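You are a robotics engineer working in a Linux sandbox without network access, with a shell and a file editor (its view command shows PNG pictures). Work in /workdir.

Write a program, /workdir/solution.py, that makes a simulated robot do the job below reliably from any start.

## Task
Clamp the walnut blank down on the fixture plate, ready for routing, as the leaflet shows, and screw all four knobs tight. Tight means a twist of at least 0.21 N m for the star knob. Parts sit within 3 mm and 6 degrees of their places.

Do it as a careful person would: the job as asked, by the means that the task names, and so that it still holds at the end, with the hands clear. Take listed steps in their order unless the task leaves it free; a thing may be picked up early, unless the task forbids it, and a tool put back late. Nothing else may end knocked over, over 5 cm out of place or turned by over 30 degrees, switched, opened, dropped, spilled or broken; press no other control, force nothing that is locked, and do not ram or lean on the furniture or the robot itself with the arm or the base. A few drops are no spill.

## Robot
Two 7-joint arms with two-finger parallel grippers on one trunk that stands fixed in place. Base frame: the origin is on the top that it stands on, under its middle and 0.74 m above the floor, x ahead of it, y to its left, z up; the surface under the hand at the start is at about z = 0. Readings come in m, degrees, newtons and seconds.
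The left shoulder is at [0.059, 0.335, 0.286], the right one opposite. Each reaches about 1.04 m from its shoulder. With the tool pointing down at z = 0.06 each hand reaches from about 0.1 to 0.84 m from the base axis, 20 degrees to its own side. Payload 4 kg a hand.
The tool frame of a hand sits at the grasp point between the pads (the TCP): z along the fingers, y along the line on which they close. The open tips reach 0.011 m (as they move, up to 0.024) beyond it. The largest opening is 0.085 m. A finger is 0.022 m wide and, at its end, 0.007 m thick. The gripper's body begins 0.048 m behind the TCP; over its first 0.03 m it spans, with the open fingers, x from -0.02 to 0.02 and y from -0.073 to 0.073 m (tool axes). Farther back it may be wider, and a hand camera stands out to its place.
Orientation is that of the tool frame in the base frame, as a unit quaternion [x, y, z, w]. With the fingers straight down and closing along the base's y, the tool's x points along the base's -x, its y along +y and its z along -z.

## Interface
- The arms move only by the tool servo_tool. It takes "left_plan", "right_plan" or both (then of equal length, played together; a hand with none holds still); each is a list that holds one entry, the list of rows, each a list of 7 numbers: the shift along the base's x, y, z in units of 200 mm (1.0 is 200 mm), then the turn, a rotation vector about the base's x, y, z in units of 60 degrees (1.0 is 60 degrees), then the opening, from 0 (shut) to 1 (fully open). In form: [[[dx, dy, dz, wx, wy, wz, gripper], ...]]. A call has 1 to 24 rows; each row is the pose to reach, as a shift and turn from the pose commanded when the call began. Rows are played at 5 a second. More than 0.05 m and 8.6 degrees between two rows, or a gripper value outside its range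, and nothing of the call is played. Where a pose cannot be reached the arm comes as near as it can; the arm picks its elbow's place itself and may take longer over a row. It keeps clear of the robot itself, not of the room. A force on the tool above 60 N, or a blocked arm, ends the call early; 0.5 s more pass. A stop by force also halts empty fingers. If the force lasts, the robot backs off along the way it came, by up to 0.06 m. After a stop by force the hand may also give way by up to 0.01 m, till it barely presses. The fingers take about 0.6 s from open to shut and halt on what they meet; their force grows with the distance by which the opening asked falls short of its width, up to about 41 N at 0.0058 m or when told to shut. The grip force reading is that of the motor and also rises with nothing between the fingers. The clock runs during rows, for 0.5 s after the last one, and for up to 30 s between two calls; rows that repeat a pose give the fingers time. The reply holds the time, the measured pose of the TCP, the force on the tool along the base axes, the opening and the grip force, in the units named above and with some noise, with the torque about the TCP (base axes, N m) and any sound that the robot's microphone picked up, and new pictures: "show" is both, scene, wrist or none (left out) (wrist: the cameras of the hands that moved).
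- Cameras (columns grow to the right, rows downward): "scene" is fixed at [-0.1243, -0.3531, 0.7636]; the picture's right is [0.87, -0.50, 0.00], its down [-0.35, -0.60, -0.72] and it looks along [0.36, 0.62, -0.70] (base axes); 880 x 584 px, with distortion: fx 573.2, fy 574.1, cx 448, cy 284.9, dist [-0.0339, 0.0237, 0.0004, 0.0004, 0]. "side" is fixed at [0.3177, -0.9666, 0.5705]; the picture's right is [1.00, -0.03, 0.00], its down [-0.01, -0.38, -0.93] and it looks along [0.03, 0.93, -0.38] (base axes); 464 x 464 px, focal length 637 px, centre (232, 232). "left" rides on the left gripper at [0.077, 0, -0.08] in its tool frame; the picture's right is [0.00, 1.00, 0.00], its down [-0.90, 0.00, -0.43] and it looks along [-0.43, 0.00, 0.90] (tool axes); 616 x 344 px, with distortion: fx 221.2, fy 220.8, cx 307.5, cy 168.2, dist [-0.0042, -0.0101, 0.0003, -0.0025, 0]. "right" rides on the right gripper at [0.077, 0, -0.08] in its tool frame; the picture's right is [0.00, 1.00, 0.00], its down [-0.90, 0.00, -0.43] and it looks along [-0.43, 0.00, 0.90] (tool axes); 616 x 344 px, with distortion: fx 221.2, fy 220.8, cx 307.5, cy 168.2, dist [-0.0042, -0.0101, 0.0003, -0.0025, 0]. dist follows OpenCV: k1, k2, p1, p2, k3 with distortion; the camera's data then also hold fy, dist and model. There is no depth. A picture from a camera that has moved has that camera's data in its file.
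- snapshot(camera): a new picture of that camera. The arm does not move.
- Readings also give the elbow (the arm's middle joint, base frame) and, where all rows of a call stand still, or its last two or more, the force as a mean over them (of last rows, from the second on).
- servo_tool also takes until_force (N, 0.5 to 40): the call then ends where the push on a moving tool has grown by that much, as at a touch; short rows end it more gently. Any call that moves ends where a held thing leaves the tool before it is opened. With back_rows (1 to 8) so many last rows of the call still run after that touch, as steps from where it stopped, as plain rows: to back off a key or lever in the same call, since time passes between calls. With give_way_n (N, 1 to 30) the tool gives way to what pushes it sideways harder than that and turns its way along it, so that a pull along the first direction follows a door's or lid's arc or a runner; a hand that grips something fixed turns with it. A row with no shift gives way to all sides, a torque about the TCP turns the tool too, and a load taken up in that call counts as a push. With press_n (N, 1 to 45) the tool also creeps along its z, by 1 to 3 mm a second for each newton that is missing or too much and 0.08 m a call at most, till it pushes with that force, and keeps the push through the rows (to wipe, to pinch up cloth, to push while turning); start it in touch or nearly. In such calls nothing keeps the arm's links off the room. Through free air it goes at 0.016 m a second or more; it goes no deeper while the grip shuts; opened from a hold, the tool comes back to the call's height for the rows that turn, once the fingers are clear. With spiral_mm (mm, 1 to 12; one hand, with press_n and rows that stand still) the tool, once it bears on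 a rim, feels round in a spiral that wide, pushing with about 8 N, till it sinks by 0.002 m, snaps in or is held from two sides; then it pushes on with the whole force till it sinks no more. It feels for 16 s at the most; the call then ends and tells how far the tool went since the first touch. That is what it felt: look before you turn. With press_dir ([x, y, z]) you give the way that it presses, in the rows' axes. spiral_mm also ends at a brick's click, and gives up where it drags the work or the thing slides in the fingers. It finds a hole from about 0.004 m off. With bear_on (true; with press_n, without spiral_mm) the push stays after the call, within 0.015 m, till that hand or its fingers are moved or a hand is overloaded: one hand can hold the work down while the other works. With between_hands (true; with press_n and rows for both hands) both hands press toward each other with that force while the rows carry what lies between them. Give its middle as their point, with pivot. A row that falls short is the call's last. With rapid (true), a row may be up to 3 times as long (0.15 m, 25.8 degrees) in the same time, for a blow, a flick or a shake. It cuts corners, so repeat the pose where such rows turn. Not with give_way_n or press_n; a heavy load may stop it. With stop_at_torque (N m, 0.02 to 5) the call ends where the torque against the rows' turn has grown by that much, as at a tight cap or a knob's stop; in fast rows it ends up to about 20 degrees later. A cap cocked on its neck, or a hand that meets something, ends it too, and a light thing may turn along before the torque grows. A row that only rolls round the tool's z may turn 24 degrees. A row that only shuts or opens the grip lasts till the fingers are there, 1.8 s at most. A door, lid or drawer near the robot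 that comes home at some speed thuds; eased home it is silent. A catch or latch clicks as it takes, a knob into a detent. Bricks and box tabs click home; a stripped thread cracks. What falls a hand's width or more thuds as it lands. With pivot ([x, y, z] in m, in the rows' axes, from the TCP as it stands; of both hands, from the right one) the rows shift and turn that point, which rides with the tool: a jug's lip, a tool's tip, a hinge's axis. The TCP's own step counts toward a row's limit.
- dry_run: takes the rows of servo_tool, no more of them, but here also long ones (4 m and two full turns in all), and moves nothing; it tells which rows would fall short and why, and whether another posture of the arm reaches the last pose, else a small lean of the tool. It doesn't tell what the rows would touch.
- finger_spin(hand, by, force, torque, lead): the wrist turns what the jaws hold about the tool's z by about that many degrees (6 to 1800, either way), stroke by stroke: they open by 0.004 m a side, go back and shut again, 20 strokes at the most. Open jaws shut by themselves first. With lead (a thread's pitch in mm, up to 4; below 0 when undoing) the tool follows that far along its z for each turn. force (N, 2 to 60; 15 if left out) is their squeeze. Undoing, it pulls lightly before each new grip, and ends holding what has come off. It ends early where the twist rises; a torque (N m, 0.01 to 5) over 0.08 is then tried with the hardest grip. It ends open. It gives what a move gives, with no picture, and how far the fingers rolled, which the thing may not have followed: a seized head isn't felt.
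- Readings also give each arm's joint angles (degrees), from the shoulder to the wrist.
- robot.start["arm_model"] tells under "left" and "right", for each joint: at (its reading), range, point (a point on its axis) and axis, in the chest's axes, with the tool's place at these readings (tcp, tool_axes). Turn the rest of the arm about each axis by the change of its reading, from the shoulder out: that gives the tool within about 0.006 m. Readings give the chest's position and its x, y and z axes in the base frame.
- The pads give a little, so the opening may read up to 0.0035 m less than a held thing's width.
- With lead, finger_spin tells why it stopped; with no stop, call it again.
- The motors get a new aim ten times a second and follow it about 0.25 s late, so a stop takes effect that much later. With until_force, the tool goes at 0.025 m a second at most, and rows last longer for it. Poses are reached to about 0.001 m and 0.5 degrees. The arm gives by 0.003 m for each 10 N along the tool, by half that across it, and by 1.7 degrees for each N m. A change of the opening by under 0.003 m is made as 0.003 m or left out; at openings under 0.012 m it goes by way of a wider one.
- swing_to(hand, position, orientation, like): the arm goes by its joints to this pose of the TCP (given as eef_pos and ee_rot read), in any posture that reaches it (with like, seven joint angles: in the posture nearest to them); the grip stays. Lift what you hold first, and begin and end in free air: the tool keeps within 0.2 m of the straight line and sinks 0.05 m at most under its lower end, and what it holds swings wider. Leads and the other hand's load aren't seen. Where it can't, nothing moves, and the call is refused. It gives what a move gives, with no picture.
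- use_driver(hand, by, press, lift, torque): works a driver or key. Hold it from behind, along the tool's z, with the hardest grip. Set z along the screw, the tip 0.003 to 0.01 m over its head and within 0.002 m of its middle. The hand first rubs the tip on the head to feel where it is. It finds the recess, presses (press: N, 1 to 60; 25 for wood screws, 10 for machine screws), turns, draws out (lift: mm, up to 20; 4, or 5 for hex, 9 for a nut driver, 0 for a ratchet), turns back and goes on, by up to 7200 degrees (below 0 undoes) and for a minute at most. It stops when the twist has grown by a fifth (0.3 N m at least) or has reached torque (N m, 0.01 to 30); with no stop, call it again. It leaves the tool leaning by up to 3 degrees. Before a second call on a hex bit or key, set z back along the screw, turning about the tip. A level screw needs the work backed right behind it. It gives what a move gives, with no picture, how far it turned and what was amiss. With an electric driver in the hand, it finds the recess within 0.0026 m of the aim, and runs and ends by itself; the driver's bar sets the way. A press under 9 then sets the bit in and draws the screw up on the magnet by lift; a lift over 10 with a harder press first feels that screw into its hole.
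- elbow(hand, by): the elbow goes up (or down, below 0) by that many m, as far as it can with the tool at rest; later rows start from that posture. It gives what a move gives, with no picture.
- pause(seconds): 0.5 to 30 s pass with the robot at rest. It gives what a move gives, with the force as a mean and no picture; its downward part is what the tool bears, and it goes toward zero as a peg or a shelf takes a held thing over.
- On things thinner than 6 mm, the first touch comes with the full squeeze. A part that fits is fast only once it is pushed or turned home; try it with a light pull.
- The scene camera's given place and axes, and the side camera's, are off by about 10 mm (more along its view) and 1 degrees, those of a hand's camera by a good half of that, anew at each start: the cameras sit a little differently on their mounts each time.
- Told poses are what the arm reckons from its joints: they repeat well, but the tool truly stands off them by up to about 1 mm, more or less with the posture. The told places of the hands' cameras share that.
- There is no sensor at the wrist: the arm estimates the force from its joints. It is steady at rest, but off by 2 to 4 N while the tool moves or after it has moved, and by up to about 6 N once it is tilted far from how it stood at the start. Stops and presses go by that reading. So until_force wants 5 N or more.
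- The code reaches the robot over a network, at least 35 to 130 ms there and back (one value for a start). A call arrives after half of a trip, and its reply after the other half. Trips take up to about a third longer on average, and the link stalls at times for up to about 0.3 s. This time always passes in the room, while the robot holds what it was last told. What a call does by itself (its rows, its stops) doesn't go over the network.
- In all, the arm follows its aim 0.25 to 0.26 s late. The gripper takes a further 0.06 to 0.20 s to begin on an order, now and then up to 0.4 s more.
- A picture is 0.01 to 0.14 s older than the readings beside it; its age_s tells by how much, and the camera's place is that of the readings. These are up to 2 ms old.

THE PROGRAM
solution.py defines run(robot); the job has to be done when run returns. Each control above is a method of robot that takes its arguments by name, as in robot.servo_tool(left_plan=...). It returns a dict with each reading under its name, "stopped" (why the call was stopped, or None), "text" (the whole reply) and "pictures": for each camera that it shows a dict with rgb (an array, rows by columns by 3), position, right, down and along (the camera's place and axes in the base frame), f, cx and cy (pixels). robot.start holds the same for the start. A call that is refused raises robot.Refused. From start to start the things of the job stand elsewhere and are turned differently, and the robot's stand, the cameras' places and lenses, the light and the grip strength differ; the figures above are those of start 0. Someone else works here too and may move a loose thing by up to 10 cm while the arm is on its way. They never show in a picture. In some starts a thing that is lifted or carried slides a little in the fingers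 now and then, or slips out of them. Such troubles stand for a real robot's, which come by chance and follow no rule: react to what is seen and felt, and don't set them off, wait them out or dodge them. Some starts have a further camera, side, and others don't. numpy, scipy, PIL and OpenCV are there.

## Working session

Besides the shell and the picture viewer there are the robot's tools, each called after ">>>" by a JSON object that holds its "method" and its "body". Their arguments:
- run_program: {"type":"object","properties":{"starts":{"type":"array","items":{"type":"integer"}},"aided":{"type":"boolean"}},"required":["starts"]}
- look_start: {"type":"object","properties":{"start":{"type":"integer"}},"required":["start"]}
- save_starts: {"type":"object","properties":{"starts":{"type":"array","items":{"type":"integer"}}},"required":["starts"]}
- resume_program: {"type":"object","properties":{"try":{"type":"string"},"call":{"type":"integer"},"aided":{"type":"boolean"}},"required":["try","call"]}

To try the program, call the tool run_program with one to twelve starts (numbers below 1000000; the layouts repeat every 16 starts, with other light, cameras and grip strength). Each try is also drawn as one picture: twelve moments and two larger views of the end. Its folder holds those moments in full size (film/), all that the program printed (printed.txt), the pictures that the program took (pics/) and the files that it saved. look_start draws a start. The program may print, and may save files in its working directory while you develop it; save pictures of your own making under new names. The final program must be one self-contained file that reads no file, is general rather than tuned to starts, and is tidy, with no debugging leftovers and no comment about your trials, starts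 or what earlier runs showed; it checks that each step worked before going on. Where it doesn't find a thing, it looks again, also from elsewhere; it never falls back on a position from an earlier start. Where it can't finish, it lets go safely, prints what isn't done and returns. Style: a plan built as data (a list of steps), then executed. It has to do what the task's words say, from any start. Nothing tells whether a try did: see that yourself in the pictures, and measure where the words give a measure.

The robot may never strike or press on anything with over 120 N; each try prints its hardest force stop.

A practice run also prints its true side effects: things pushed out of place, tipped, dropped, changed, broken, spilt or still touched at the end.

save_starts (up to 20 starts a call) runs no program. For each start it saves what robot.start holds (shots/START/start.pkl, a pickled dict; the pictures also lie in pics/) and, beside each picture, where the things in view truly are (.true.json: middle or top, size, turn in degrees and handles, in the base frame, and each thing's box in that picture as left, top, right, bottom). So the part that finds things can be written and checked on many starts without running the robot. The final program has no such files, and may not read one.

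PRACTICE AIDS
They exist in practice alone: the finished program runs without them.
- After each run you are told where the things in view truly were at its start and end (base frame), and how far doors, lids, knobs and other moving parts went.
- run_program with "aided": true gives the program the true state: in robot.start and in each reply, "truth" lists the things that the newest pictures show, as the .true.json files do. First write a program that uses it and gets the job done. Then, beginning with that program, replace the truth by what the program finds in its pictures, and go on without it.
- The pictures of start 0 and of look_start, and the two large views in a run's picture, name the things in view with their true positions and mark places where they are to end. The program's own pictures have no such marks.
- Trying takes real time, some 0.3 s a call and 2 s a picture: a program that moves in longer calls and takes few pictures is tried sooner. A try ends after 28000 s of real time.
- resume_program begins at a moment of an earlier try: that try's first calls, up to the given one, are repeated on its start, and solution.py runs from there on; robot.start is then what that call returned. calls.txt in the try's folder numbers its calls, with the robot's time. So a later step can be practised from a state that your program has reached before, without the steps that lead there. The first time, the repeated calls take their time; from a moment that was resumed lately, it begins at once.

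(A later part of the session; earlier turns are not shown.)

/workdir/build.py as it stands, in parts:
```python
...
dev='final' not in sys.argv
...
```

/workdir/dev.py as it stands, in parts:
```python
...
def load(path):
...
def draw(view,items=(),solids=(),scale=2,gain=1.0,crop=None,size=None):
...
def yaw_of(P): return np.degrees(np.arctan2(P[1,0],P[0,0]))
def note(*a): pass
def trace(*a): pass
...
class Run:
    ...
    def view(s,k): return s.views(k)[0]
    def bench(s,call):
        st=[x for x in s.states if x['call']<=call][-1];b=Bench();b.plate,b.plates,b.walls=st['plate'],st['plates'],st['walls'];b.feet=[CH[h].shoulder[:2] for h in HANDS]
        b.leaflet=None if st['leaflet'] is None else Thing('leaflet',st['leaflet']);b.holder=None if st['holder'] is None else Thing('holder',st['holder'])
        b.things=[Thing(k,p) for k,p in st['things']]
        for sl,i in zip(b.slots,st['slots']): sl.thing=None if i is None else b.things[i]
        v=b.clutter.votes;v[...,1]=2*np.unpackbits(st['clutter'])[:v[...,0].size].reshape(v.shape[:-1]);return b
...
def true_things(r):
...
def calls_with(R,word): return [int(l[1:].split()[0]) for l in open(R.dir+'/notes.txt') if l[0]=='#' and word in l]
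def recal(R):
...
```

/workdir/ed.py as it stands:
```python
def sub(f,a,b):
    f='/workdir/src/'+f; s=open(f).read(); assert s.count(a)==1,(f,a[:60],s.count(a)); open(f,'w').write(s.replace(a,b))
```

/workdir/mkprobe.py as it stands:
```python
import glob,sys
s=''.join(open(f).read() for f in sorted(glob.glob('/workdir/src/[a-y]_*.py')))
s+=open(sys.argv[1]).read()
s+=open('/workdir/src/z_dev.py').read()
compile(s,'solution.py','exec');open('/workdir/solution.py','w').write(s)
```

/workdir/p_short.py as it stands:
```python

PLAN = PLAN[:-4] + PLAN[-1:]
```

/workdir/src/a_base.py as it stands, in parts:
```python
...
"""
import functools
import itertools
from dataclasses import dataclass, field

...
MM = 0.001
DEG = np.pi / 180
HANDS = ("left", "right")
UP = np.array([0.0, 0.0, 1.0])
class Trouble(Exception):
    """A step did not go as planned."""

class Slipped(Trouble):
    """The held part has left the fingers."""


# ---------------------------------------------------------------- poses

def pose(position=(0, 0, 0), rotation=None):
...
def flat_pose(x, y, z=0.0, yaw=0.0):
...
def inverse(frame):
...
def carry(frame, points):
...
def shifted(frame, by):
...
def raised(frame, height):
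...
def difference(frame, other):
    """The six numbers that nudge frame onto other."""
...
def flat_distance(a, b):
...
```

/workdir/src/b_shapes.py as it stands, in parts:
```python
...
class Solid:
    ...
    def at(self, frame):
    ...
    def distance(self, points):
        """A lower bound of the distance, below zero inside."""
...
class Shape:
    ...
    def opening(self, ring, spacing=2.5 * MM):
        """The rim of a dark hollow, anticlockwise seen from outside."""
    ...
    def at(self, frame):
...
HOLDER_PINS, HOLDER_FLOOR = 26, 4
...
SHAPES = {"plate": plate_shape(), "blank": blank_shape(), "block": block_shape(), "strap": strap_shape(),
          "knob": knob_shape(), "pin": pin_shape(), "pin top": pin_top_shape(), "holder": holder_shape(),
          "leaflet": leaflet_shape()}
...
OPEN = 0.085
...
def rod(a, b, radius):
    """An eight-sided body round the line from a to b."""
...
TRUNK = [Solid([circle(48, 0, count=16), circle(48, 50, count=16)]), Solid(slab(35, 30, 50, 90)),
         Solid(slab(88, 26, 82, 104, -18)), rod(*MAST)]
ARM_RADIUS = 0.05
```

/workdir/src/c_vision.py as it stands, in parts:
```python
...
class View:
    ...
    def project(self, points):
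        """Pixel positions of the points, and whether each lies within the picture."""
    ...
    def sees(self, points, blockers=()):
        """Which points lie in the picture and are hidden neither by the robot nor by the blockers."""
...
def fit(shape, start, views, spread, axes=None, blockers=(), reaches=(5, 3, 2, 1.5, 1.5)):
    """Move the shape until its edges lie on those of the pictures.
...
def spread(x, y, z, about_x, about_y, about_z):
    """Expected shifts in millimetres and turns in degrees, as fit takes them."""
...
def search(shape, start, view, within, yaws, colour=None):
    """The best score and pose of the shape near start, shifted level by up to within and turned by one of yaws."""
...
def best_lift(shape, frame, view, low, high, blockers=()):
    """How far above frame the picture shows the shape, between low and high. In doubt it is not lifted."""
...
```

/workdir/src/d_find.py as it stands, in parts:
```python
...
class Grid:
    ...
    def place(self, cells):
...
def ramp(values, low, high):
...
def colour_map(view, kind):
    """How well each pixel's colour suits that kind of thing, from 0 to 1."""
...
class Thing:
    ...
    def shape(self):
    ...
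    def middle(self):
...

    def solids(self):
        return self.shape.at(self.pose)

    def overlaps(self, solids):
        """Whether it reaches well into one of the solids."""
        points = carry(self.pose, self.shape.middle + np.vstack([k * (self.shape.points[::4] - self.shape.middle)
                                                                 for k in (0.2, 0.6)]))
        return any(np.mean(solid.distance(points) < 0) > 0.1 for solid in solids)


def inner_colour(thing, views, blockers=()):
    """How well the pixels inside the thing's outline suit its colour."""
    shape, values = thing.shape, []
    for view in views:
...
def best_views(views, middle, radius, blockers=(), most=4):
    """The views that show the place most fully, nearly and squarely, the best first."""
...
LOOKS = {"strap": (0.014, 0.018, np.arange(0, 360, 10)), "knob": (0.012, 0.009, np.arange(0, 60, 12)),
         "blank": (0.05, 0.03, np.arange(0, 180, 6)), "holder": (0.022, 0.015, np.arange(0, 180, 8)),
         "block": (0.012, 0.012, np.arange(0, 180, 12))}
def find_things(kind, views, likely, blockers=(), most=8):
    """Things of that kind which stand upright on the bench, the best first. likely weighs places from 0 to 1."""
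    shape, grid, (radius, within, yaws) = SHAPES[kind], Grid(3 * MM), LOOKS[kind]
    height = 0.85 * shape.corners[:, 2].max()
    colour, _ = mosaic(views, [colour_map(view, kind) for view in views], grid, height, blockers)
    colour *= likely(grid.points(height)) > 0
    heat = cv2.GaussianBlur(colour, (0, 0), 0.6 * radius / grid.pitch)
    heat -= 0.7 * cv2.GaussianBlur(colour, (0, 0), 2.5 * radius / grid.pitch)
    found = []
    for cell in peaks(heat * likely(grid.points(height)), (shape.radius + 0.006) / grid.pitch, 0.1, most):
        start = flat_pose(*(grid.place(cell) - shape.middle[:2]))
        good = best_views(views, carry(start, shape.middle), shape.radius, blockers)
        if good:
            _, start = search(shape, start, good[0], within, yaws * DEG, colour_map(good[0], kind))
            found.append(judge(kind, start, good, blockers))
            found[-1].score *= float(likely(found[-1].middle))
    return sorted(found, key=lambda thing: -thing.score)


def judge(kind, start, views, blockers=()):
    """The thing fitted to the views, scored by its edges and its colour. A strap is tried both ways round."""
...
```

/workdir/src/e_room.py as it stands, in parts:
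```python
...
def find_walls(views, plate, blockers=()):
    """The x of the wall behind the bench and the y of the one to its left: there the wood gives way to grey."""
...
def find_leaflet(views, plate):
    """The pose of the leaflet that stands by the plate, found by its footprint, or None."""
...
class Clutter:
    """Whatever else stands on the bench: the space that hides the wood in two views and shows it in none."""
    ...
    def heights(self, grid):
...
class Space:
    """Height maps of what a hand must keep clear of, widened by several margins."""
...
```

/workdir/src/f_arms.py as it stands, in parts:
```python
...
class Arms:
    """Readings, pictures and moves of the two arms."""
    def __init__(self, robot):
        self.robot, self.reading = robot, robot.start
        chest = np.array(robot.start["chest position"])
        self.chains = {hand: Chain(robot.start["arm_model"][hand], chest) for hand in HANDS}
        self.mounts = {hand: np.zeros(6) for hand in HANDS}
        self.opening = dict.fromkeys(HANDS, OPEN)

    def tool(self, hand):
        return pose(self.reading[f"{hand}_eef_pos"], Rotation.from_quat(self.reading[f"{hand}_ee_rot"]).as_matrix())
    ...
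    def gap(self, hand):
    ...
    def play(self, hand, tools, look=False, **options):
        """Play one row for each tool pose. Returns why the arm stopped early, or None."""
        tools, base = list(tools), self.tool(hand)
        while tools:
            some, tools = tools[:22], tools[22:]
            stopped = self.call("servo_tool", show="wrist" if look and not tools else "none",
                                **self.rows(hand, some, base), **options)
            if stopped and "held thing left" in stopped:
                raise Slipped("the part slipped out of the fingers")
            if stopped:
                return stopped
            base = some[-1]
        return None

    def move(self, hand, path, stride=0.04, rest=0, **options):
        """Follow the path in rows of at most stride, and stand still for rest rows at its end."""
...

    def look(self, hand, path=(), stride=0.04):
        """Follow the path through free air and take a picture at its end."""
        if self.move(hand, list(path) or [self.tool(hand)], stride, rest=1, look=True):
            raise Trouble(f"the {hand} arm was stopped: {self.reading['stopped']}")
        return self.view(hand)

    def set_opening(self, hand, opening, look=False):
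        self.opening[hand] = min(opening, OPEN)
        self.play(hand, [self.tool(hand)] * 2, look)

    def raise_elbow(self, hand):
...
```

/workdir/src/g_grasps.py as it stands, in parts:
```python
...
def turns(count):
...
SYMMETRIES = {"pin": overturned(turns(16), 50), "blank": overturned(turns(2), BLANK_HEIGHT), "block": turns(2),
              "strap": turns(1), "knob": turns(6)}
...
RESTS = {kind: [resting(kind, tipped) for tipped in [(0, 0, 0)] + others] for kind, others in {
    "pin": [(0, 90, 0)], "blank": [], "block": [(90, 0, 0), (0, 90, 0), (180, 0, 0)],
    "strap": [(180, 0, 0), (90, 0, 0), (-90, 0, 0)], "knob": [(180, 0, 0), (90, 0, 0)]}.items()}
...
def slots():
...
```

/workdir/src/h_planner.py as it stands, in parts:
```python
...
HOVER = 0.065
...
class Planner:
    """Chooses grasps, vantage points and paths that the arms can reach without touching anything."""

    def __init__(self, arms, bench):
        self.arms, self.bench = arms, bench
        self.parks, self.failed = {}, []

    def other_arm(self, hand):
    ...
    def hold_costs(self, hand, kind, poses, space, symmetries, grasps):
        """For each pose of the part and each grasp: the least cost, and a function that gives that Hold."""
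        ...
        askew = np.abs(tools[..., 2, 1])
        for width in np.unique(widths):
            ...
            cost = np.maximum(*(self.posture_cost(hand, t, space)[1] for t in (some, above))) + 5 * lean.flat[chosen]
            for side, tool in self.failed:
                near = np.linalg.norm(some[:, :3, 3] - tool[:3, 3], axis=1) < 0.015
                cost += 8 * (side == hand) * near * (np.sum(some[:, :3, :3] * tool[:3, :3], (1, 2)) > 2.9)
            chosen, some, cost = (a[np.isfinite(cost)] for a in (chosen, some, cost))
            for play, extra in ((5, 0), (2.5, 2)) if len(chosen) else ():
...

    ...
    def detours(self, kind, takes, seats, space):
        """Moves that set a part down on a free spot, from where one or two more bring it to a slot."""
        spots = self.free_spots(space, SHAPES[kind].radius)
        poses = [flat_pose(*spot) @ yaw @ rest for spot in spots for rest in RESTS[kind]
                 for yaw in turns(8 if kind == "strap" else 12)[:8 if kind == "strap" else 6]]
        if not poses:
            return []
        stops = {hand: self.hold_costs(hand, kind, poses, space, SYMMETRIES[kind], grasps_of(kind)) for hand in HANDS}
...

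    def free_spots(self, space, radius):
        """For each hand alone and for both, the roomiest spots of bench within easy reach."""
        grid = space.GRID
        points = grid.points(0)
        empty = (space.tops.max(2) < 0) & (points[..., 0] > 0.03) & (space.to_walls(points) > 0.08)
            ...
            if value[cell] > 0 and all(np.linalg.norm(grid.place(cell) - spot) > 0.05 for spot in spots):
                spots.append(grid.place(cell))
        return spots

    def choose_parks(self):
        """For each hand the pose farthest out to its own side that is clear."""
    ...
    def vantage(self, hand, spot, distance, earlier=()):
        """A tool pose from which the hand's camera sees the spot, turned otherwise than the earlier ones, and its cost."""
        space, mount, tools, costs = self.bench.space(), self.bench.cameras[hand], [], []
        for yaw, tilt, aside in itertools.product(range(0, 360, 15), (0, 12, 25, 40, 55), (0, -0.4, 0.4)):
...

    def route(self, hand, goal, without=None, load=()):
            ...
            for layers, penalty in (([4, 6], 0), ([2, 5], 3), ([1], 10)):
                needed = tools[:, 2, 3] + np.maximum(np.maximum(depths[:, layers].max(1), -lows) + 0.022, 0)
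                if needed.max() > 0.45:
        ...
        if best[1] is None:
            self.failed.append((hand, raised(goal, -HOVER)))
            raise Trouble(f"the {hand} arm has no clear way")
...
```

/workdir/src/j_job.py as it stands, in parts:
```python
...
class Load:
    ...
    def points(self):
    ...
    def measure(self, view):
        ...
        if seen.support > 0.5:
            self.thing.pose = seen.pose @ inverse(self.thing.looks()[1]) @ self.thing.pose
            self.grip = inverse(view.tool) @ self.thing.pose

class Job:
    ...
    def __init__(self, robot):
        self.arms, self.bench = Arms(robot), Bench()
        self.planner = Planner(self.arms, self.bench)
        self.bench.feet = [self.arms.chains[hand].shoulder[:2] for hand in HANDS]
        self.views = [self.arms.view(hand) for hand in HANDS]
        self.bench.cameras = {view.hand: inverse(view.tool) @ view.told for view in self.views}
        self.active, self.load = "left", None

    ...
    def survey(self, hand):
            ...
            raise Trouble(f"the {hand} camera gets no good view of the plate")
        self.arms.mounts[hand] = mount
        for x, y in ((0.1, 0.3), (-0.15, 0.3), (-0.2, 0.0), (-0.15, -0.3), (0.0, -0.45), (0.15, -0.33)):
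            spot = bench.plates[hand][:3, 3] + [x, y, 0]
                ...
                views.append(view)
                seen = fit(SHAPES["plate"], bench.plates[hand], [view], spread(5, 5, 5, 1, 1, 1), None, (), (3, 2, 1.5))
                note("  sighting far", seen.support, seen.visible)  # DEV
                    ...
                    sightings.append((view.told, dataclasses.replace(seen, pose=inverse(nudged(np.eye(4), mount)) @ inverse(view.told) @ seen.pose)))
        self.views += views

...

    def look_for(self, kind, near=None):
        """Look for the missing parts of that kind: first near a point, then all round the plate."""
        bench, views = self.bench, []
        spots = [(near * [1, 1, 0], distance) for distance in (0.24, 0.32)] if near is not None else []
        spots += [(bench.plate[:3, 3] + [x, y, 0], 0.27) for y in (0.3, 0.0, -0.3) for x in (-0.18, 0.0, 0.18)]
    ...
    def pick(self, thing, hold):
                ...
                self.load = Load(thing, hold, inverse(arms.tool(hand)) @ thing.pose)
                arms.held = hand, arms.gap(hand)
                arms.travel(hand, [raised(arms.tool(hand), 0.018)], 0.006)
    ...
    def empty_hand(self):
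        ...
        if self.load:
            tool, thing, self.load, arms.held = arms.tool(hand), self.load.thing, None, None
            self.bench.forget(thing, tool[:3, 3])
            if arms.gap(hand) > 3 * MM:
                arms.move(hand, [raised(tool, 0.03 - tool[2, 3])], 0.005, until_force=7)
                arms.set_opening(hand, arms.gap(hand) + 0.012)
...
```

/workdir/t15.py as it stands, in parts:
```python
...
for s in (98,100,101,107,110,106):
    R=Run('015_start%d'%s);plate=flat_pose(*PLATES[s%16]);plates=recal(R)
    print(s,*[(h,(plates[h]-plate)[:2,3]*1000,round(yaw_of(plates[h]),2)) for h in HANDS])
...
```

```bash
cd /workdir && cat > e1.py <<'E'
from ed import sub
sub('a_base.py','import functools\n','import contextlib\nimport functools\n')
sub('a_base.py','from dataclasses import dataclass, field','from dataclasses import dataclass')
sub('a_base.py','''

class Slipped(Trouble):
    """The held part has left the fingers."""
''','')
# arms
sub('f_arms.py','''        self.opening = dict.fromkeys(HANDS, OPEN)
''','''        self.opening = dict.fromkeys(HANDS, OPEN)
        self.held = None    # the gap of the fingers while they carry a part
''')
sub('f_arms.py','''            if stopped and "held thing left" in stopped:
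                raise Slipped("the part slipped out of the fingers")
''','''            if self.held and self.gap(hand) < self.held - 6 * MM:
                self.held = None
                raise Trouble("the part slipped out of the fingers")
''')
sub('f_arms.py','''    def look(self, hand, path=(), stride=0.04):
        """Follow the path through free air and take a picture at its end."""
        if self.move(hand, list(path) or [self.tool(hand)], stride, rest=1, look=True):
            raise Trouble(f"the {hand} arm was stopped: {self.reading['stopped']}")
        return self.view(hand)

    def set_opening(self, hand, opening, look=False):
        self.opening[hand] = min(opening, OPEN)
        self.play(hand, [self.tool(hand)] * 2, look)
''','''    def travel(self, hand, path, stride=0.04, **options):
        """Follow the path through free air."""
        if self.move(hand, path, stride, **options):
            raise Trouble(f"the {hand} arm was stopped: {self.reading['stopped']}")

    def look(self, hand, path=(), stride=0.04):
        """Follow the path through free air and take a picture at its end."""
        self.travel(hand, list(path) or [self.tool(hand)], stride, rest=1, look=True)
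        return self.view(hand)

    def set_opening(self, hand, opening):
        self.opening[hand] = min(opening, OPEN)
        self.play(hand, [self.tool(hand)] * 2)
''')
sub('f_arms.py','> 0.06:','> 0.09:')
# things
sub('d_find.py','''    def solids(self):
        return self.shape.at(self.pose)
''','''    def solids(self):
        return self.shape.at(self.pose)

    def looks(self):
        """The shape by which pictures show it, and that shape's pose."""
        if self.kind != "pin" or abs(self.pose[2, 2]) < 0.9:
            return self.shape, self.pose
        return SHAPES["pin top"], self.pose if self.pose[2, 2] > 0 else self.pose @ SYMMETRIES["pin"][-1]

    def appear_at(self, frame):
        """Move it so that the shape by which pictures show it stands at frame."""
        self.pose = frame @ inverse(self.looks()[1]) @ self.pose
''')
# planner
sub('h_planner.py','''        self.parks, self.failed = {}, []
''','''        self.parks, self.avoided = {}, []

    def avoid(self, hand, tool, penalty=8):
        """Make tool poses like this one dearer from now on."""
        self.avoided.append((hand, tool, penalty))
''')
sub('h_planner.py','''            for side, tool in self.failed:
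                near = np.linalg.norm(some[:, :3, 3] - tool[:3, 3], axis=1) < 0.015
                cost += 8 * (side == hand) * near * (np.sum(some[:, :3, :3] * tool[:3, :3], (1, 2)) > 2.9)
''','''            for side, tool, penalty in self.avoided:
                near = np.linalg.norm(some[:, :2, 3] - tool[:2, 3], axis=1) < 0.015
                cost += penalty * (side == hand) * near * (np.sum(some[:, :3, :3] * tool[:3, :3], (1, 2)) > 2.9)
''')
sub('h_planner.py','self.failed.append((hand, raised(goal, -HOVER)))','self.avoid(hand, goal, 20)')
sub('h_planner.py','''        spots = self.free_spots(space, SHAPES[kind].radius)
        poses = [flat_pose(*spot) @ yaw @ rest for spot in spots for rest in RESTS[kind]
                 for yaw in turns(8 if kind == "strap" else 12)[:8 if kind == "strap" else 6]]
        if not poses:
''','''        poses = self.free_poses(kind, space)
        if not poses:
''')
sub('h_planner.py','''    def free_spots(self, space, radius):
        """For each hand alone and for both, the roomiest spots of bench within easy reach."""
        grid = space.GRID
''','''    def resting_place(self, load):
        """A hold and a free pose on the bench for the part as it is now held."""
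        kind, hold, space = load.thing.kind, load.hold, self.bench.space(load.thing)
        poses = self.free_poses(kind, space)
        if poses:
            costs, hold_at = self.hold_costs(hold.hand, kind, poses, space, SYMMETRIES[kind], [hold.grasp])
            if np.isfinite(costs.min()):
                return hold_at(np.argmin(costs), 0), poses[np.argmin(costs)]
        raise Trouble(f"there is no free place for the {kind}")

    def free_poses(self, kind, space):
        """Ways for a part to rest on the roomiest spots of bench within easy reach of either hand or of both."""
        grid, radius = space.GRID, SHAPES[kind].radius
''')
sub('h_planner.py','''                spots.append(grid.place(cell))
        return spots
''','''                spots.append(grid.place(cell))
        yaws = turns(8) if kind == "strap" else turns(12)[:6]
        return [flat_pose(*spot) @ yaw @ rest for spot in spots for rest in RESTS[kind] for yaw in yaws]
''')
sub('h_planner.py','np.maximum(depths[:, layers].max(1), -lows) + 0.022','np.maximum(depths[:, layers].max(1), 0.018 - lows) + 0.022')
E
python3 e1.py
cat > src/i_bench.py <<'E'


# ---------------------------------------------------------------- what stands where

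COUNTS = {"pin": 2, "blank": 1, "block": 4, "strap": 4, "knob": 4}
SURE = 0.5
MOVED = 0.13        # how far from its place a part is looked for when someone has moved it


class Bench:
    """What the pictures have shown of the bench. feet holds the places of the arms' columns."""

    def __init__(self, feet):
        self.columns = [rod(np.array([x, y, 0]), np.array([x, y, 0.6]), ARM_RADIUS) for x, y in feet]
        self.plate, self.plates = None, {}
        self.leaflet = self.holder = self.walls = None
        self.things, self.slots, self.clutter = [], slots(), Clutter()
        self.lost = {}      # for each kind, where a part of it was last known to be

    def loose(self, kind=None):
        seated = [slot.thing for slot in self.slots]
        return [thing for thing in self.things if kind in (None, thing.kind) and thing not in seated]

    def missing(self, kind):
        return COUNTS[kind] - sum(thing.kind == kind for thing in self.things)

    def forget(self, thing, where):
        self.things.remove(thing)
        self.lost[thing.kind] = where
        for slot in self.slots:
            if slot.thing is thing:
                slot.thing = None

    def solids(self, without=None, plate=True):
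        things = [Thing("plate", self.plate)] * plate + [self.leaflet, self.holder] + self.things
        return [solid for thing in things if thing not in (None, without) for solid in thing.solids()]

    def space(self, without=None):
        return Space(self.solids(without) + TRUNK + self.columns, self.clutter.heights(Space.GRID), self.walls)

    def likely(self, points):
        """How likely a part is to lie at each point: on the bench near the plate, and not in the leaflet."""
        weight = ramp(np.linalg.norm(points - self.plate[:3, 3], axis=-1), 0.85, 0.55)
        weight = weight * np.all(points[..., :2] < self.walls, -1) * (points[..., 0] > -0.08)
        for solid in self.leaflet.solids() if self.leaflet else ():
            weight = weight * (solid.distance(points) > 0)
        return weight

    def likely_near(self, spot, reach):
        return lambda points: self.likely(points) * ramp(np.linalg.norm((points - spot)[..., :2], axis=-1), 1.3 * reach, reach)

    def map_room(self, views):
        leaflet = find_leaflet(views, self.plate)
        if leaflet is not None:
            self.leaflet = Thing("leaflet", leaflet)
        self.walls = find_walls(views, self.plate, self.leaflet.solids() if self.leaflet else ())

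    def find(self, kind, views):
        """Add the parts of that kind which the views show and which are not known yet."""
        if kind == "pin" and self.holder is None:
            found = find_things("holder", views, self.likely_near(self.plate[:3, 3], 0.45), self.solids())
            note("   seen holder", [(t.middle[:2] * 1000, round(t.score, 2)) for t in found[:3]])  # DEV
            if found and found[0].score > 0.4:
                self.holder = found[0]
                self.things += [Thing("pin", self.holder.pose @ flat_pose(side * HOLDER_PINS * MM, 0, HOLDER_FLOOR * MM))
                                for side in (1, -1)]
        elif kind != "pin":
            for thing in find_things(kind, views, self.likely, self.solids(), 6 + self.missing(kind)):
                note("   seen", kind, thing.middle[:2] * 1000, yaw_of(thing.pose), round(thing.score, 2))  # DEV
                if self.missing(kind) and thing.score > SURE and not thing.overlaps(self.solids()):
                    self.things.append(thing)

    def sighted(self, thing, view):
        """A loose part as a close view shows it at or by its place, with its score."""
        (shape, start), blockers = thing.looks(), self.solids(thing)
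        if shape is SHAPES["pin top"]:
            start = search(shape, start, view, 0.009, [0])[1]
            seen = fit(shape, start, [view], spread(3, 3, 0.3, 0.1, 0.1, 0.1), None, blockers, (2, 1.5, 1.5))
            return Thing("pin", seen.pose @ inverse(thing.looks()[1]) @ thing.pose, seen.support)
        yaws = np.arange(-24, 25, 8) if thing.kind == "knob" else np.arange(-9, 10, 3)
        start = search(shape, start, view, 0.007, yaws * DEG, colour_map(view, thing.kind))[1]
        return judge(thing.kind, start, [view], blockers)

    def refit(self, thing, view):
        """Fit a loose part to a close view. Returns whether it is still about where it was."""
        seen = self.sighted(thing, view)
        note("   refit", thing.kind, round(seen.score, 2), (seen.middle - thing.middle) * 1000, yaw_of(seen.pose) - yaw_of(thing.pose))  # DEV
        if seen.score < 0.68 and thing.kind != "pin":
            other = self.elsewhere(thing, view)
            if other and other.score > seen.score + 0.08:
                return False
        if seen.score > 0.4:
            thing.pose = seen.pose
        return seen.score > 0.4

    def elsewhere(self, thing, view):
        """The part as the view shows it a little way from its place, or None."""
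        others = self.solids(thing)
        found = find_things(thing.kind, [view], self.likely_near(thing.middle, MOVED), others, 3)
        return next((other for other in found if other.score > SURE and not other.overlaps(others)
                     and np.linalg.norm(other.middle - thing.middle) > 0.006), None)

    def follow_moves(self, view, target):
        """Note the new place of each part round the target that has been moved. Returns whether there is one."""
        moved = False
        for thing in self.loose():
            in_sight = view.sees(carry(thing.pose, thing.shape.corners) + UP * 0.002, self.solids(thing)).mean() > 0.7
            near = np.linalg.norm(thing.middle - target.middle) < MOVED + thing.shape.radius
            if thing is not target and thing.kind != "pin" and near and in_sight and self.sighted(thing, view).score < 0.35:
                other = self.elsewhere(thing, view)
                note("   neighbour gone", thing.kind, thing.middle * 1000, other and other.middle * 1000)  # DEV
                if other:
                    thing.pose, moved = other.pose, True
        return moved

    def aim(self, slot, view, share):
        """The slot's pose as surveyed, shifted by a share of what a close view of the plate adds."""
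        plate = self.plates[view.hand]
        goal = plate @ slot.pose
        seen = fit(SHAPES["plate"], plate, [view], spread(1.5, 1.5, 0.4, 0.1, 0.1, 0.2), goal, self.solids(plate=False), (3, 2, 1.5))
        note("   aim", seen.support, (seen.pose @ slot.pose - goal)[:3, 3] * 1000)  # DEV
        return shifted(goal, (seen.pose @ slot.pose - goal)[:3, 3] * [share, share, 0] * (seen.support > 0.5))

    def shows(self, thing, view):
        """Whether the view shows the part at its pose, and not standing higher."""
        (shape, frame), blockers = thing.looks(), self.solids(thing)
        if thing.kind == "knob":
            frame = search(shape, frame, view, 0.0, np.arange(0, 60, 10) * DEG)[1]
        lift = best_lift(shape, frame, view, -0.002, 0.014, blockers)
        seen = fit(shape, frame, [view], spread(1.5, 1.5, 0.4, 0.3, 0.3, 2), None, blockers, (3, 2, 1.5))
        note("   shows", thing.kind, seen.support, seen.visible, lift * 1000, difference(frame, seen.pose) * [1e3, 1e3, 1e3, 57, 57, 57])  # DEV
        return lift < 3 * MM and seen.support > 0.35 and flat_distance(frame, seen.pose) < 3.5 * MM
E
cat > e2.py <<'E'
from ed import sub
sub('j_job.py','''            self.thing.pose = seen.pose @ inverse(self.thing.looks()[1]) @ self.thing.pose
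''','''            self.thing.appear_at(seen.pose)
''')
sub('j_job.py','''        self.arms, self.bench = Arms(robot), Bench()
        self.planner = Planner(self.arms, self.bench)
        self.bench.feet = [self.arms.chains[hand].shoulder[:2] for hand in HANDS]
        self.views = [self.arms.view(hand) for hand in HANDS]
        self.bench.cameras = {view.hand: inverse(view.tool) @ view.told for view in self.views}
''','''        self.arms = Arms(robot)
        self.bench = Bench([chain.shoulder[:2] for chain in self.arms.chains.values()])
        self.views = [self.arms.view(hand) for hand in HANDS]
        self.planner = Planner(self.arms, self.bench, {view.hand: inverse(view.tool) @ view.told for view in self.views})
''')
sub('h_planner.py','''    def __init__(self, arms, bench):
        self.arms, self.bench = arms, bench
''','''    def __init__(self, arms, bench, cameras):
        self.arms, self.bench, self.cameras = arms, bench, cameras
''')
sub('h_planner.py','self.bench.cameras[hand]','self.cameras[hand]')
s=open('src/j_job.py').read();a=s.index('                seen = fit(SHAPES["plate"], bench.plates[hand], [view]');b=s.index('        self.views += views')
open('src/j_job.py','w').write(s[:a]+s[b:])
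sub('j_job.py','''        self.arms.mounts[hand] = mount
''','''        self.arms.mounts[hand], bench.plate = mount, bench.plates["left"]
''')
sub('j_job.py','''    def look_for(self, kind, near=None):
        """Look for the missing parts of that kind: first near a point, then all round the plate."""
        bench, views = self.bench, []
''','''    def look_for(self, kind):
        """Look for the missing parts of that kind: first where one was lost, then all round the plate."""
        bench, views, near = self.bench, [], self.bench.lost.get(kind)
''')
sub('j_job.py','arms.held = hand, arms.gap(hand)','arms.held = arms.gap(hand)')
sub('j_job.py','''            tool, thing, self.load, arms.held = arms.tool(hand), self.load.thing, None, None
            self.bench.forget(thing, tool[:3, 3])
            if arms.gap(hand) > 3 * MM:
''','''            tool, thing, holding = arms.tool(hand), self.load.thing, arms.held
            self.load = arms.held = None
            self.bench.forget(thing, tool[:3, 3])
            if holding:
''')
E
python3 e2.py
python3 - <<'E'
s=open('/workdir/dev.py').read()
s=s.replace("b=Bench();b.plate,b.plates,b.walls=st['plate'],st['plates'],st['walls'];b.feet=[CH[h].shoulder[:2] for h in HANDS]","b=Bench([CH[h].shoulder[:2] for h in HANDS]);b.plate,b.plates,b.walls=st['plate'],st['plates'],st['walls']")
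open('/workdir/dev.py','w').write(s)
E
cat > t19.py <<'E'
from dev import *
# holder detection and pin refit on recorded runs
for d in sorted(glob.glob('runs/015*')):
    R=Run(d[5:]);P=recal(R);st=[s for s in R.states if s['number']==3][0];k1=st['call']
    V=R.views(0)+[R.view(k) for k in R.calls if k<=k1]
    b=R.bench(R.states[4]['call']);b.plate=P['left'];b.holder=None;b.things=[t for t in b.things if t.kind not in('pin','block')]
    f=find_things('holder',V,b.likely_near(b.plate[:3,3],0.45),b.solids());f2=find_things('holder',V,b.likely,b.solids())
    T=[p for k,p,t in true_things(R.trace[k1-1])+true_things(R.start) if k=='pin']
    b.find('pin',V);out=[]
    for k in calls_with(R,' holder ')[:3]:
        v=R.view(k);T=[p for kk,p,t in true_things(R.trace[k-1]) if kk=='pin']
        th=min([t for t in b.things if t.kind=='pin'],key=lambda t:flat_distance(t.pose,v.tool));s=b.sighted(th,v);tp=min(T,key=lambda p:flat_distance(p,th.pose))
        out.append((round(s.score,2),(th.pose-tp)[:2,3]*1000,(s.pose-tp)[:2,3]*1000))
    print(d[9:],[round(t.score,2) for t in f[:2]],[round(t.score,2) for t in f2[:3]],*out,flush=True)
E
python3 build.py && python3 t19.py
```

```text
1930 lines
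start100 [0.6, 0.4] [0.6, 0.43, 0.42] (0.5, array([ 1.67, -0.05]), array([ 1.9 , -1.33])) (0.45, array([ 1.71, -0.05]), array([ 0.64, -0.41]))
start101 [0.69, 0.35] [0.69, 0.41, 0.4] (0.51, array([-0.26,  1.18]), array([-1.1 , -1.11])) (0.44, array([-0.25,  1.18]), array([-0.78, -0.55]))
start102 [0.52, 0.41] [0.52, 0.49, 0.46] (0.72, array([-0.09,  9.43]), array([ 5.56, 15.29]))
start103 [0.48, 0.48] [0.48, 0.48, 0.47] (0.46, array([-0.6 ,  9.57]), array([1.4 , 0.02]))
start104 [0.47, 0.4] [0.53, 0.47, 0.46] (0.0, array([1.77, 8.26]), array([1.77, 8.26]))
start106 [0.65, 0.36] [0.65, 0.41, 0.4] (0.57, array([-0.52,  0.41]), array([-1.  , -0.07]))
start107 [0.57, 0.26] [0.57, 0.47, 0.46] (0.55, array([ 0.12, -0.81]), array([-0.15, -0.61])) (0.57, array([ 0.47, -0.81]), array([-0.27, -0.77]))
start109 [0.46, 0.27] [0.46, 0.35, 0.32] (0.27, array([-1.95, 10.03]), array([1.79, 1.41]))
start110 [0.7, 0.39] [0.7, 0.42, 0.4] (0.52, array([-0.88,  1.38]), array([-1.16,  0.08])) (0.57, array([-0.91,  1.38]), array([-0.59, -0.04]))
start96 [0.48, 0.31] [0.48, 0.4, 0.36] (0.55, array([ 1.85, 10.02]), array([0.11, 1.5 ]))
start98 [0.55, 0.27] [0.55, 0.43, 0.41] (0.54, array([-0.4 , -0.45]), array([ 0.35, -0.36])) (0.55, array([-0.63, -0.45]), array([-0.72,  0.12]))
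start99 [0.54, 0.46] [0.54, 0.46, 0.39] (0.5, array([-0.32,  9.32]), array([-1.26,  0.07]))
```

```bash
cd /workdir && cat > t20.py <<'E'
from dev import *
ims=[];D=[]
for s in (102,103,104,109,96,99,100,110,98,101,106,107):
    R=Run('015_start%d'%s);P=recal(R);st=[x for x in R.states if x['number']==3][0];k1=st['call']
    V=R.views(0)+[R.view(k) for k in R.calls if k<=k1]
    b=R.bench(R.states[4]['call']);b.plate=P['left'];b.holder=None;b.things=[t for t in b.things if t.kind not in('pin','block')]
    T={tuple(t['centre']):p for r in [R.start]+R.trace[:k1] for k,p,t in true_things(r) if k=='pin'};T=list(T.values())
    b.find('pin',V);mid=(T[0][:3,3]+T[-1][:3,3])/2
    print(s,[p[:3,3]*1000 for p in T],b.holder.pose[:3,3]*1000,yaw_of(b.holder.pose))
    if len(ims)<18:
      for v in best_views(V,mid,0.04,b.solids(b.holder)[:1])[:3]:
        ims.append(draw(v,[('holder',b.holder.pose)]+[('pin top',p,(0,0,255)) for p in T],crop=(v.project(mid+UP*0.02)[0],45),size=270,gain=1.3))
grid(ims,6)
E
python3 t20.py
```

```text
102 [array([210., 286.,   4.]), array([210., 234.,   4.])] [210.08 269.42  -1.6 ] 89.64865501053202
103 [array([210., 386.,   4.]), array([210., 334.,   4.])] [209.13 369.57   2.06] 90.58181117420617
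104 [array([210., 286.,   4.]), array([210., 234.,   4.])] [211.92 268.26   1.74] 89.67777454909243
109 [array([260., 536.,   4.]), array([260., 484.,   4.])] [258.17 520.04   2.39] 90.26563092658246
96 [array([260., 536.,   4.]), array([260., 484.,   4.])] [261.8  520.02   0.51] 89.8857162305014
99 [array([210., 286.,   4.]), array([210., 234.,   4.])] [209.59 269.32   1.48] 90.20249379114586
100 [array([210., 286.,   4.]), array([210., 234.,   4.])] [211.7  259.95   1.9 ] 89.95546284466971
110 [array([260., 736.,   4.]), array([260., 684.,   4.])] [259.11 711.38   0.48] 89.9661619591425
98 [array([210., 286.,   4.]), array([210., 234.,   4.])] [209.5  259.56   1.19] 90.25528130401678
101 [array([210., 286.,   4.]), array([210., 234.,   4.])] [209.76 261.18  -0.9 ] 89.99379114322909
106 [array([210., 186.,   4.]), array([210., 134.,   4.])] [209.41 160.41   0.84] 90.1562404364462
107 [array([210., 286.,   4.]), array([210., 234.,   4.])] [210.3  259.19   0.51] 89.61546453741352
```

View /workdir/v/a.png

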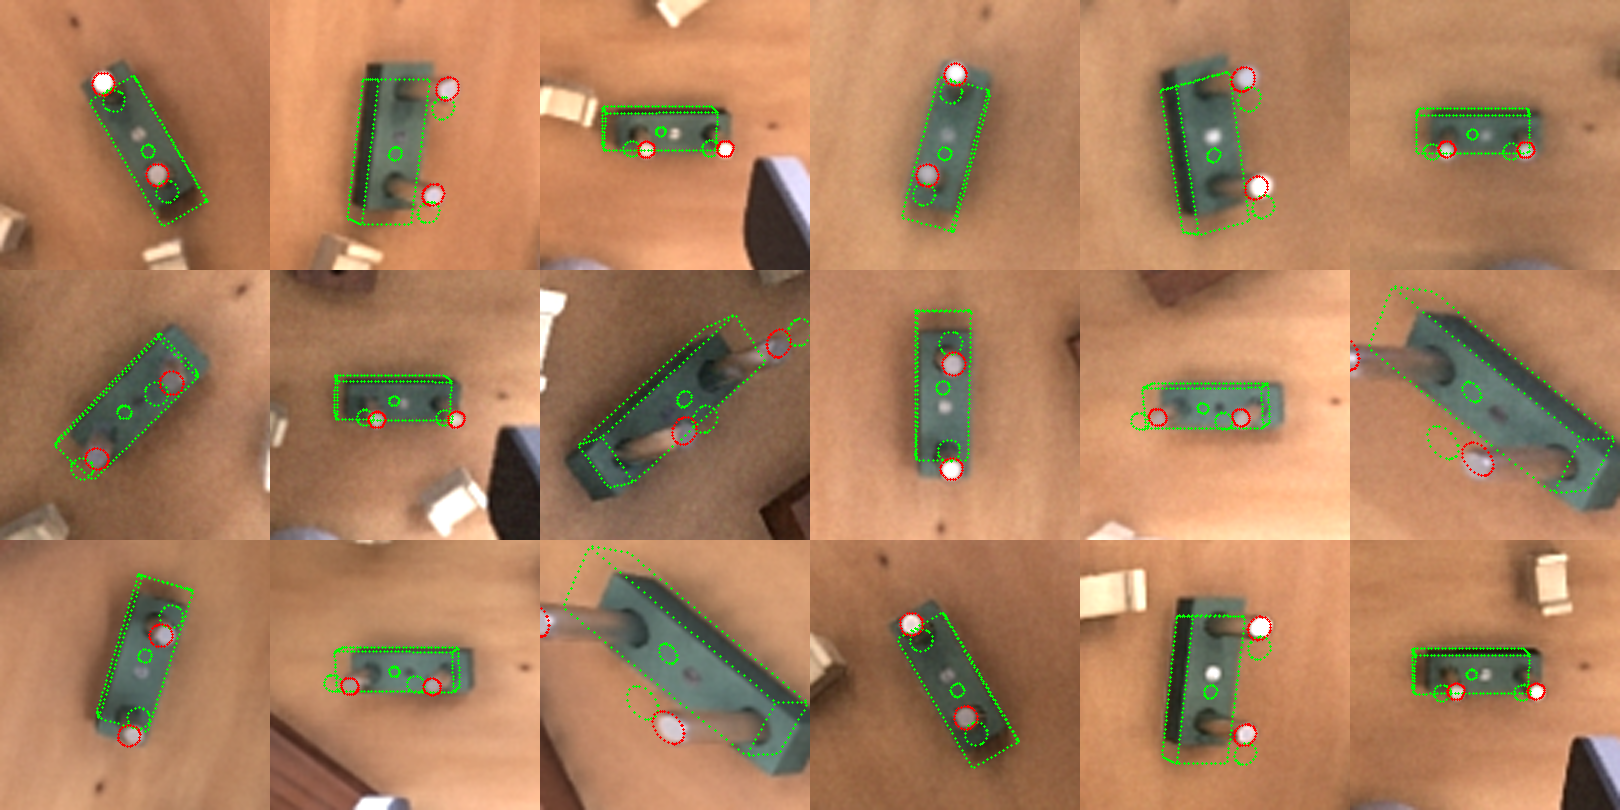

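```bash
cd /workdir && python3 - <<'E'
from ed import sub
sub('d_find.py','''            _, start = search(shape, start, good[0], within, yaws * DEG, colour_map(good[0], kind))
''','''            for tried in (yaws, np.array([-4, 0, 4])):
                _, start = search(shape, start, good[0], within, tried * DEG, colour_map(good[0], kind))
''')
sub('d_find.py','"holder": (0.022, 0.015,','"holder": (0.022, 0.021,')
E
python3 t19.py
```

```text
start100 [0.6, 0.6] [0.6, 0.6, 0.43] (0.5, array([1.61, 0.01]), array([ 1.87, -1.39])) (0.45, array([1.64, 0.01]), array([ 0.6 , -0.53]))
start101 [0.69, 0.62] [0.69, 0.62, 0.43] (0.51, array([-0.26,  1.18]), array([-1.1 , -1.11])) (0.44, array([-0.25,  1.18]), array([-0.78, -0.55]))
start102 [0.59, 0.57] [0.59, 0.57, 0.49] (0.51, array([-0.03, -0.81]), array([ 0.31, -2.33]))
start103 [0.64, 0.61] [0.64, 0.61, 0.48] (0.54, array([-1.11,  0.23]), array([0.15, 0.1 ]))
start104 [0.58, 0.57] [0.58, 0.57, 0.51] (0.0, array([ 1.61, -1.57]), array([ 1.61, -1.57]))
start106 [0.66, 0.65] [0.66, 0.65, 0.45] (0.57, array([-0.47,  0.49]), array([-1.01, -0.07]))
start107 [0.57, 0.5] [0.57, 0.5, 0.46] (0.55, array([ 0.12, -0.81]), array([-0.15, -0.61])) (0.57, array([ 0.47, -0.81]), array([-0.27, -0.77]))
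start109 [0.61, 0.6] [0.61, 0.6, 0.37] (0.56, array([-2.9, -0.8]), array([-0.34, -1.44]))
start110 [0.7, 0.7] [0.7, 0.7, 0.44] (0.52, array([-0.88,  1.29]), array([-1.16,  0.1 ])) (0.58, array([-0.93,  1.29]), array([-0.6 , -0.06]))
start96 [0.63, 0.62] [0.63, 0.62, 0.42] (0.53, array([ 1.41, -0.13]), array([ 0.28, -0.5 ]))
start98 [0.55, 0.55] [0.55, 0.55, 0.46] (0.54, array([-0.41, -0.4 ]), array([ 0.36, -0.4 ])) (0.53, array([-0.7, -0.4]), array([ 0.44, -0.27]))
start99 [0.69, 0.64] [0.69, 0.64, 0.4] (0.52, array([-0.14, -0.68]), array([-1.11, -0.09]))
```

```bash
cd /workdir && python3 - <<'E'
from ed import sub
sub('i_bench.py','''            return Thing("pin", seen.pose @ inverse(thing.looks()[1]) @ thing.pose, seen.support)
''','''            return Thing("pin", seen.pose @ inverse(thing.looks()[1]) @ thing.pose, 1.5 * seen.support)
''')
E
python3 mkprobe.py p_short.py && python3 -m pyflakes solution.py 2>&1 | head
```

```text
python3.13: No module named pyflakes
```

>>> {"method": "run_program", "body": {"starts": [110,107,99,104], "aided": true}}

```text
start 110: the program ran to its end; ended at 635 s after 206 calls; force stops 0; side effects: none; picture: runs/016_start110/film.png
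truly, at the start (base frame, m): locating pin middle [0.26, 0.736, 0.029], turned -90.0 degrees; locating pin middle [0.26, 0.684, 0.029], turned -90.0 degrees; walnut blank middle [0.395, 0.604, 0.01], turned 180.0 degrees; heel block middle [0.064, 0.655, 0.017], turned -97.0 degrees; strap clamp middle [0.083, 0.15, 0.006], turned 51.0 degrees; heel block middle [0.317, 0.726, 0.017], turned 105.0 degrees; strap clamp middle [0.118, 0.24, 0.006], turned 50.0 degrees; heel block middle [0.218, 0.594, 0.017], turned -89.0 degrees; strap clamp middle [0.172, 0.386, 0.006], turned -158.0 degrees; heel block middle [0.344, 0.804, 0.017], turned -103.0 degrees; strap clamp middle [0.544, 0.178, 0.006], turned -111.0 degrees; star knob middle [0.323, 0.263, 0.014], turned -100.0 degrees; star knob middle [0.359, 0.208, 0.014], turned 147.0 degrees; star knob middle [0.374, 0.115, 0.014], turned 4.0 degrees; star knob middle [0.461, 0.192, 0.014], turned -16.0 degrees; steel liner middle [0.45, -0.028, 0.064], turned -90.0 degrees
truly, at the end (base frame, m): locating pin middle [0.37, 0.504, 0.035], turned -135.0 degrees; locating pin middle [0.37, 0.336, 0.035], turned -157.0 degrees; walnut blank middle [0.37, 0.419, 0.034], turned -90.0 degrees; heel block middle [0.29, 0.375, 0.034], turned 90.0 degrees; strap clamp middle [0.316, 0.375, 0.049], turned 90.0 degrees; heel block middle [0.45, 0.465, 0.033], turned 90.0 degrees; strap clamp middle [0.316, 0.465, 0.049], turned 90.0 degrees; heel block middle [0.29, 0.465, 0.034], turned -90.0 degrees; strap clamp middle [0.424, 0.375, 0.049], turned -90.0 degrees; heel block middle [0.45, 0.375, 0.034], turned -90.0 degrees; strap clamp middle [0.424, 0.465, 0.049], turned -90.0 degrees; star knob middle [0.323, 0.263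, 0.014], turned -100.0 degrees; star knob middle [0.359, 0.208, 0.014], turned 147.0 degrees; star knob middle [0.374, 0.115, 0.014], turned 4.0 degrees; star knob middle [0.418, 0.465, 0.068], turned 92.0 degrees; long divider middle [-0.125, 0.72, 0.052], turned 90.0 degrees
Trying again: the right arm has no clear way.
Trying again: the right arm has no clear way.
Trying again: the right arm has no clear way.
Trying again: the right arm has no clear way.
Trying again: the right arm has no clear way.
Trying again: the right arm has no clear way.
Trying again: the right arm has no clear way.
Trying again: the right arm has no clear way.
The blank is clamped and all four knobs are tight.
real 881 cpu 157 sim 635

start 107: the program ran to its end; ended at 594 s after 193 calls; force stops 0; side effects: none; picture: runs/016_start107/film.png
truly, at the start (base frame, m): locating pin middle [0.21, 0.286, 0.029], turned -90.0 degrees; locating pin middle [0.21, 0.234, 0.029], turned -90.0 degrees; walnut blank middle [0.321, 0.155, 0.01], turned 7.0 degrees; heel block middle [0.209, 0.335, 0.017], turned -17.0 degrees; strap clamp middle [0.086, 0.084, 0.006], turned 33.0 degrees; heel block middle [0.334, 0.245, 0.017], turned -7.0 degrees; strap clamp middle [0.267, -0.238, 0.006], turned -167.0 degrees; heel block middle [0.092, 0.206, 0.017], turned 18.0 degrees; strap clamp middle [0.096, -0.228, 0.006], turned -104.0 degrees; heel block middle [0.304, 0.383, 0.017], turned -99.0 degrees; strap clamp middle [0.389, -0.347, 0.006], turned 133.0 degrees; star knob middle [0.162, -0.15, 0.014], turned -33.0 degrees; star knob middle [0.223, -0.333, 0.014], turned 150.0 degrees; star knob middle [0.144, -0.39, 0.014], turned 94.0 degrees; star knob middle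 [0.645, -0.253, 0.014], turned 159.0 degrees; fixture leaflet middle [0.547, 0.032, 0.133], turned -89.0 degrees
truly, at the end (base frame, m): locating pin middle [0.32, -0.114, 0.035], turned -113.0 degrees; locating pin middle [0.32, 0.054, 0.035], turned -112.0 degrees; walnut blank middle [0.321, -0.03, 0.034], turned 90.0 degrees; heel block middle [0.4, -0.075, 0.034], turned 89.0 degrees; strap clamp middle [0.374, -0.075, 0.049], turned -90.0 degrees; heel block middle [0.4, 0.015, 0.033], turned 90.0 degrees; strap clamp middle [0.374, 0.015, 0.049], turned -90.0 degrees; heel block middle [0.24, 0.015, 0.034], turned 90.0 degrees; strap clamp middle [0.266, 0.015, 0.049], turned 90.0 degrees; heel block middle [0.24, -0.075, 0.034], turned -90.0 degrees; strap clamp middle [0.267, -0.075, 0.049], turned 90.0 degrees; star knob middle [0.368, 0.015, 0.068], turned 35.0 degrees; star knob middle [0.223, -0.333, 0.014], turned 150.0 degrees; star knob middle [0.144, -0.39, 0.014], turned 94.0 degrees; star knob middle [0.645, -0.253, 0.014], turned 159.0 degrees; pale stave middle [0.213, -0.595, 0.067], turned -180.0 degrees
Trying again: the left arm has no clear way.
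The blank is clamped and all four knobs are tight.
real 736 cpu 50 sim 594

start 99: the program ran to its end; ended at 629 s after 208 calls; force stops 0; side effects: none; picture: runs/016_start99/film.png
truly, at the start (base frame, m): locating pin middle [0.21, 0.286, 0.029], turned -90.0 degrees; locating pin middle [0.21, 0.234, 0.029], turned -90.0 degrees; walnut blank middle [0.421, 0.349, 0.01], turned 10.0 degrees; heel block middle [0.087, 0.102, 0.017], turned 28.0 degrees; strap clamp middle [0.21, -0.208, 0.006], turned 49.0 degrees; heel block middle [0.277, 0.219, 0.017], turned -172.0 degrees; strap clamp middle [0.182, -0.099, 0.006], turned 17.0 degrees; heel block middle [0.185, 0.411, 0.017], turned -60.0 degrees; strap clamp middle [0.11, -0.165, 0.006], turned -166.0 degrees; heel block middle [0.403, 0.195, 0.017], turned -132.0 degrees; strap clamp middle [0.39, -0.381, 0.006], turned 148.0 degrees; star knob middle [0.325, -0.245, 0.014], turned 3.0 degrees; star knob middle [0.108, -0.259, 0.014], turned 173.0 degrees; star knob middle [0.261, -0.294, 0.014], turned -79.0 degrees; star knob middle [0.41, -0.275, 0.014], turned -95.0 degrees; fixture leaflet middle [0.579, -0.067, 0.133], turned -90.0 degrees
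truly, at the end (base frame, m): locating pin middle [0.321, -0.115, 0.035], turned -113.0 degrees; locating pin middle [0.32, 0.054, 0.035], turned -114.0 degrees; walnut blank middle [0.32, -0.031, 0.034], turned -90.0 degrees; heel block middle [0.4, -0.075, 0.034], turned -89.0 degrees; strap clamp middle [0.266, -0.075, 0.049], turned 90.0 degrees; heel block middle [0.24, 0.015, 0.034], turned 90.0 degrees; strap clamp middle [0.374, -0.075, 0.049], turned -90.0 degrees; heel block middle [0.24, -0.075, 0.034], turned 90.0 degrees; strap clamp middle [0.374, 0.015, 0.049], turned -89.0 degrees; heel block middle [0.4, 0.015, 0.033], turned -90.0 degrees; strap clamp middle [0.266, 0.014, 0.049], turned 90.0 degrees; star knob middle [0.368, 0.015, 0.068], turned 103.0 degrees; star knob middle [0.108, -0.259, 0.014], turned 173.0 degrees; star knob middle [0.261, -0.294, 0.014], turned -79.0 degrees; star knob middle [0.41, -0.275, 0.014], turned -95.0 degrees; pale stave middle [0.213, -0.595, 0.067], turned -180.0 degrees
Trying again: the fingers did not get round the strap.
Trying again: the strap is no longer where it was.
The blank is clamped and all four knobs are tight.
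real 792 cpu 54 sim 629

start 104: the program ran to its end; ended at 841 s after 301 calls; force stops 0; side effects: none; picture: runs/016_start104/film.png
truly, at the start (base frame, m): locating pin middle [0.21, 0.286, 0.029], turned -90.0 degrees; locating pin middle [0.21, 0.234, 0.029], turned -90.0 degrees; walnut blank middle [0.391, 0.299, 0.01], turned -7.0 degrees; heel block middle [0.391, 0.187, 0.017], turned 172.0 degrees; strap clamp middle [0.094, -0.124, 0.006], turned 162.0 degrees; heel block middle [0.198, 0.365, 0.017], turned 73.0 degrees; strap clamp middle [0.497, -0.258, 0.006], turned -56.0 degrees; heel block middle [0.136, 0.221, 0.017], turned -52.0 degrees; strap clamp middle [0.207, -0.18, 0.006], turned 85.0 degrees; heel block middle [0.365, 0.135, 0.017], turned -42.0 degrees; strap clamp middle [0.148, -0.266, 0.006], turned -162.0 degrees; star knob middle [0.222, -0.37, 0.014], turned 157.0 degrees; star knob middle [0.413, -0.273, 0.014], turned 9.0 degrees; star knob middle [0.241, -0.234, 0.014], turned 38.0 degrees; star knob middle [0.365, -0.341, 0.014], turned -102.0 degrees; fixture leaflet middle [0.561, 0.02, 0.133], turned -88.0 degrees
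truly, at the end (base frame, m): locating pin middle [0.32, -0.114, 0.035], turned -111.0 degrees; locating pin middle [0.32, 0.054, 0.035], turned -80.0 degrees; walnut blank middle [0.32, -0.03, 0.034], turned 90.0 degrees; heel block middle [0.4, 0.015, 0.034], turned 89.0 degrees; strap clamp middle [0.374, 0.015, 0.049], turned -91.0 degrees; heel block middle [0.24, -0.075, 0.034], turned 90.0 degrees; strap clamp middle [0.377, -0.026, 0.041], turned 83.0 degrees; heel block middle [0.4, -0.075, 0.034], turned -90.0 degrees; strap clamp middle [0.267, -0.075, 0.049], turned 90.0 degrees; heel block middle [0.24, 0.015, 0.034], turned -90.0 degrees; strap clamp middle [0.148, -0.266, 0.006], turned -162.0 degrees; star knob middle [0.222, -0.37, 0.014], turned 157.0 degrees; star knob middle [0.413, -0.273, 0.014], turned 9.0 degrees; star knob middle [0.241, -0.234, 0.014], turned 38.0 degrees; star knob middle [0.365, -0.341, 0.014], turned -102.0 degrees; steel liner middle [0.4, -0.478, 0.064], turned -90.0 degrees
Trying again: the fingers did not get round the block.
Trying again: the block is no longer where it was.
Trying again: servo_tool was refused: row 1 steps farther than a row can; nothing moved.
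Trying again: a strap is not in sight.
Trying again: a strap is not in sight.
Trying again: a strap is not in sight.
Trying again: a strap is not in sight.
Trying again: a strap is not in sight.
Trying again: a strap is not in sight.
Trying again: a strap is not in sight.
Trying again: a strap is not in sight.
Trying again: a strap is not in sight.
Stopped: a strap would not go to its place. Not done: fit strap 3 of 4, fit strap 4 of 4, fit knob 1 of 4, take the hands away.
real 1024 cpu 105 sim 841
```

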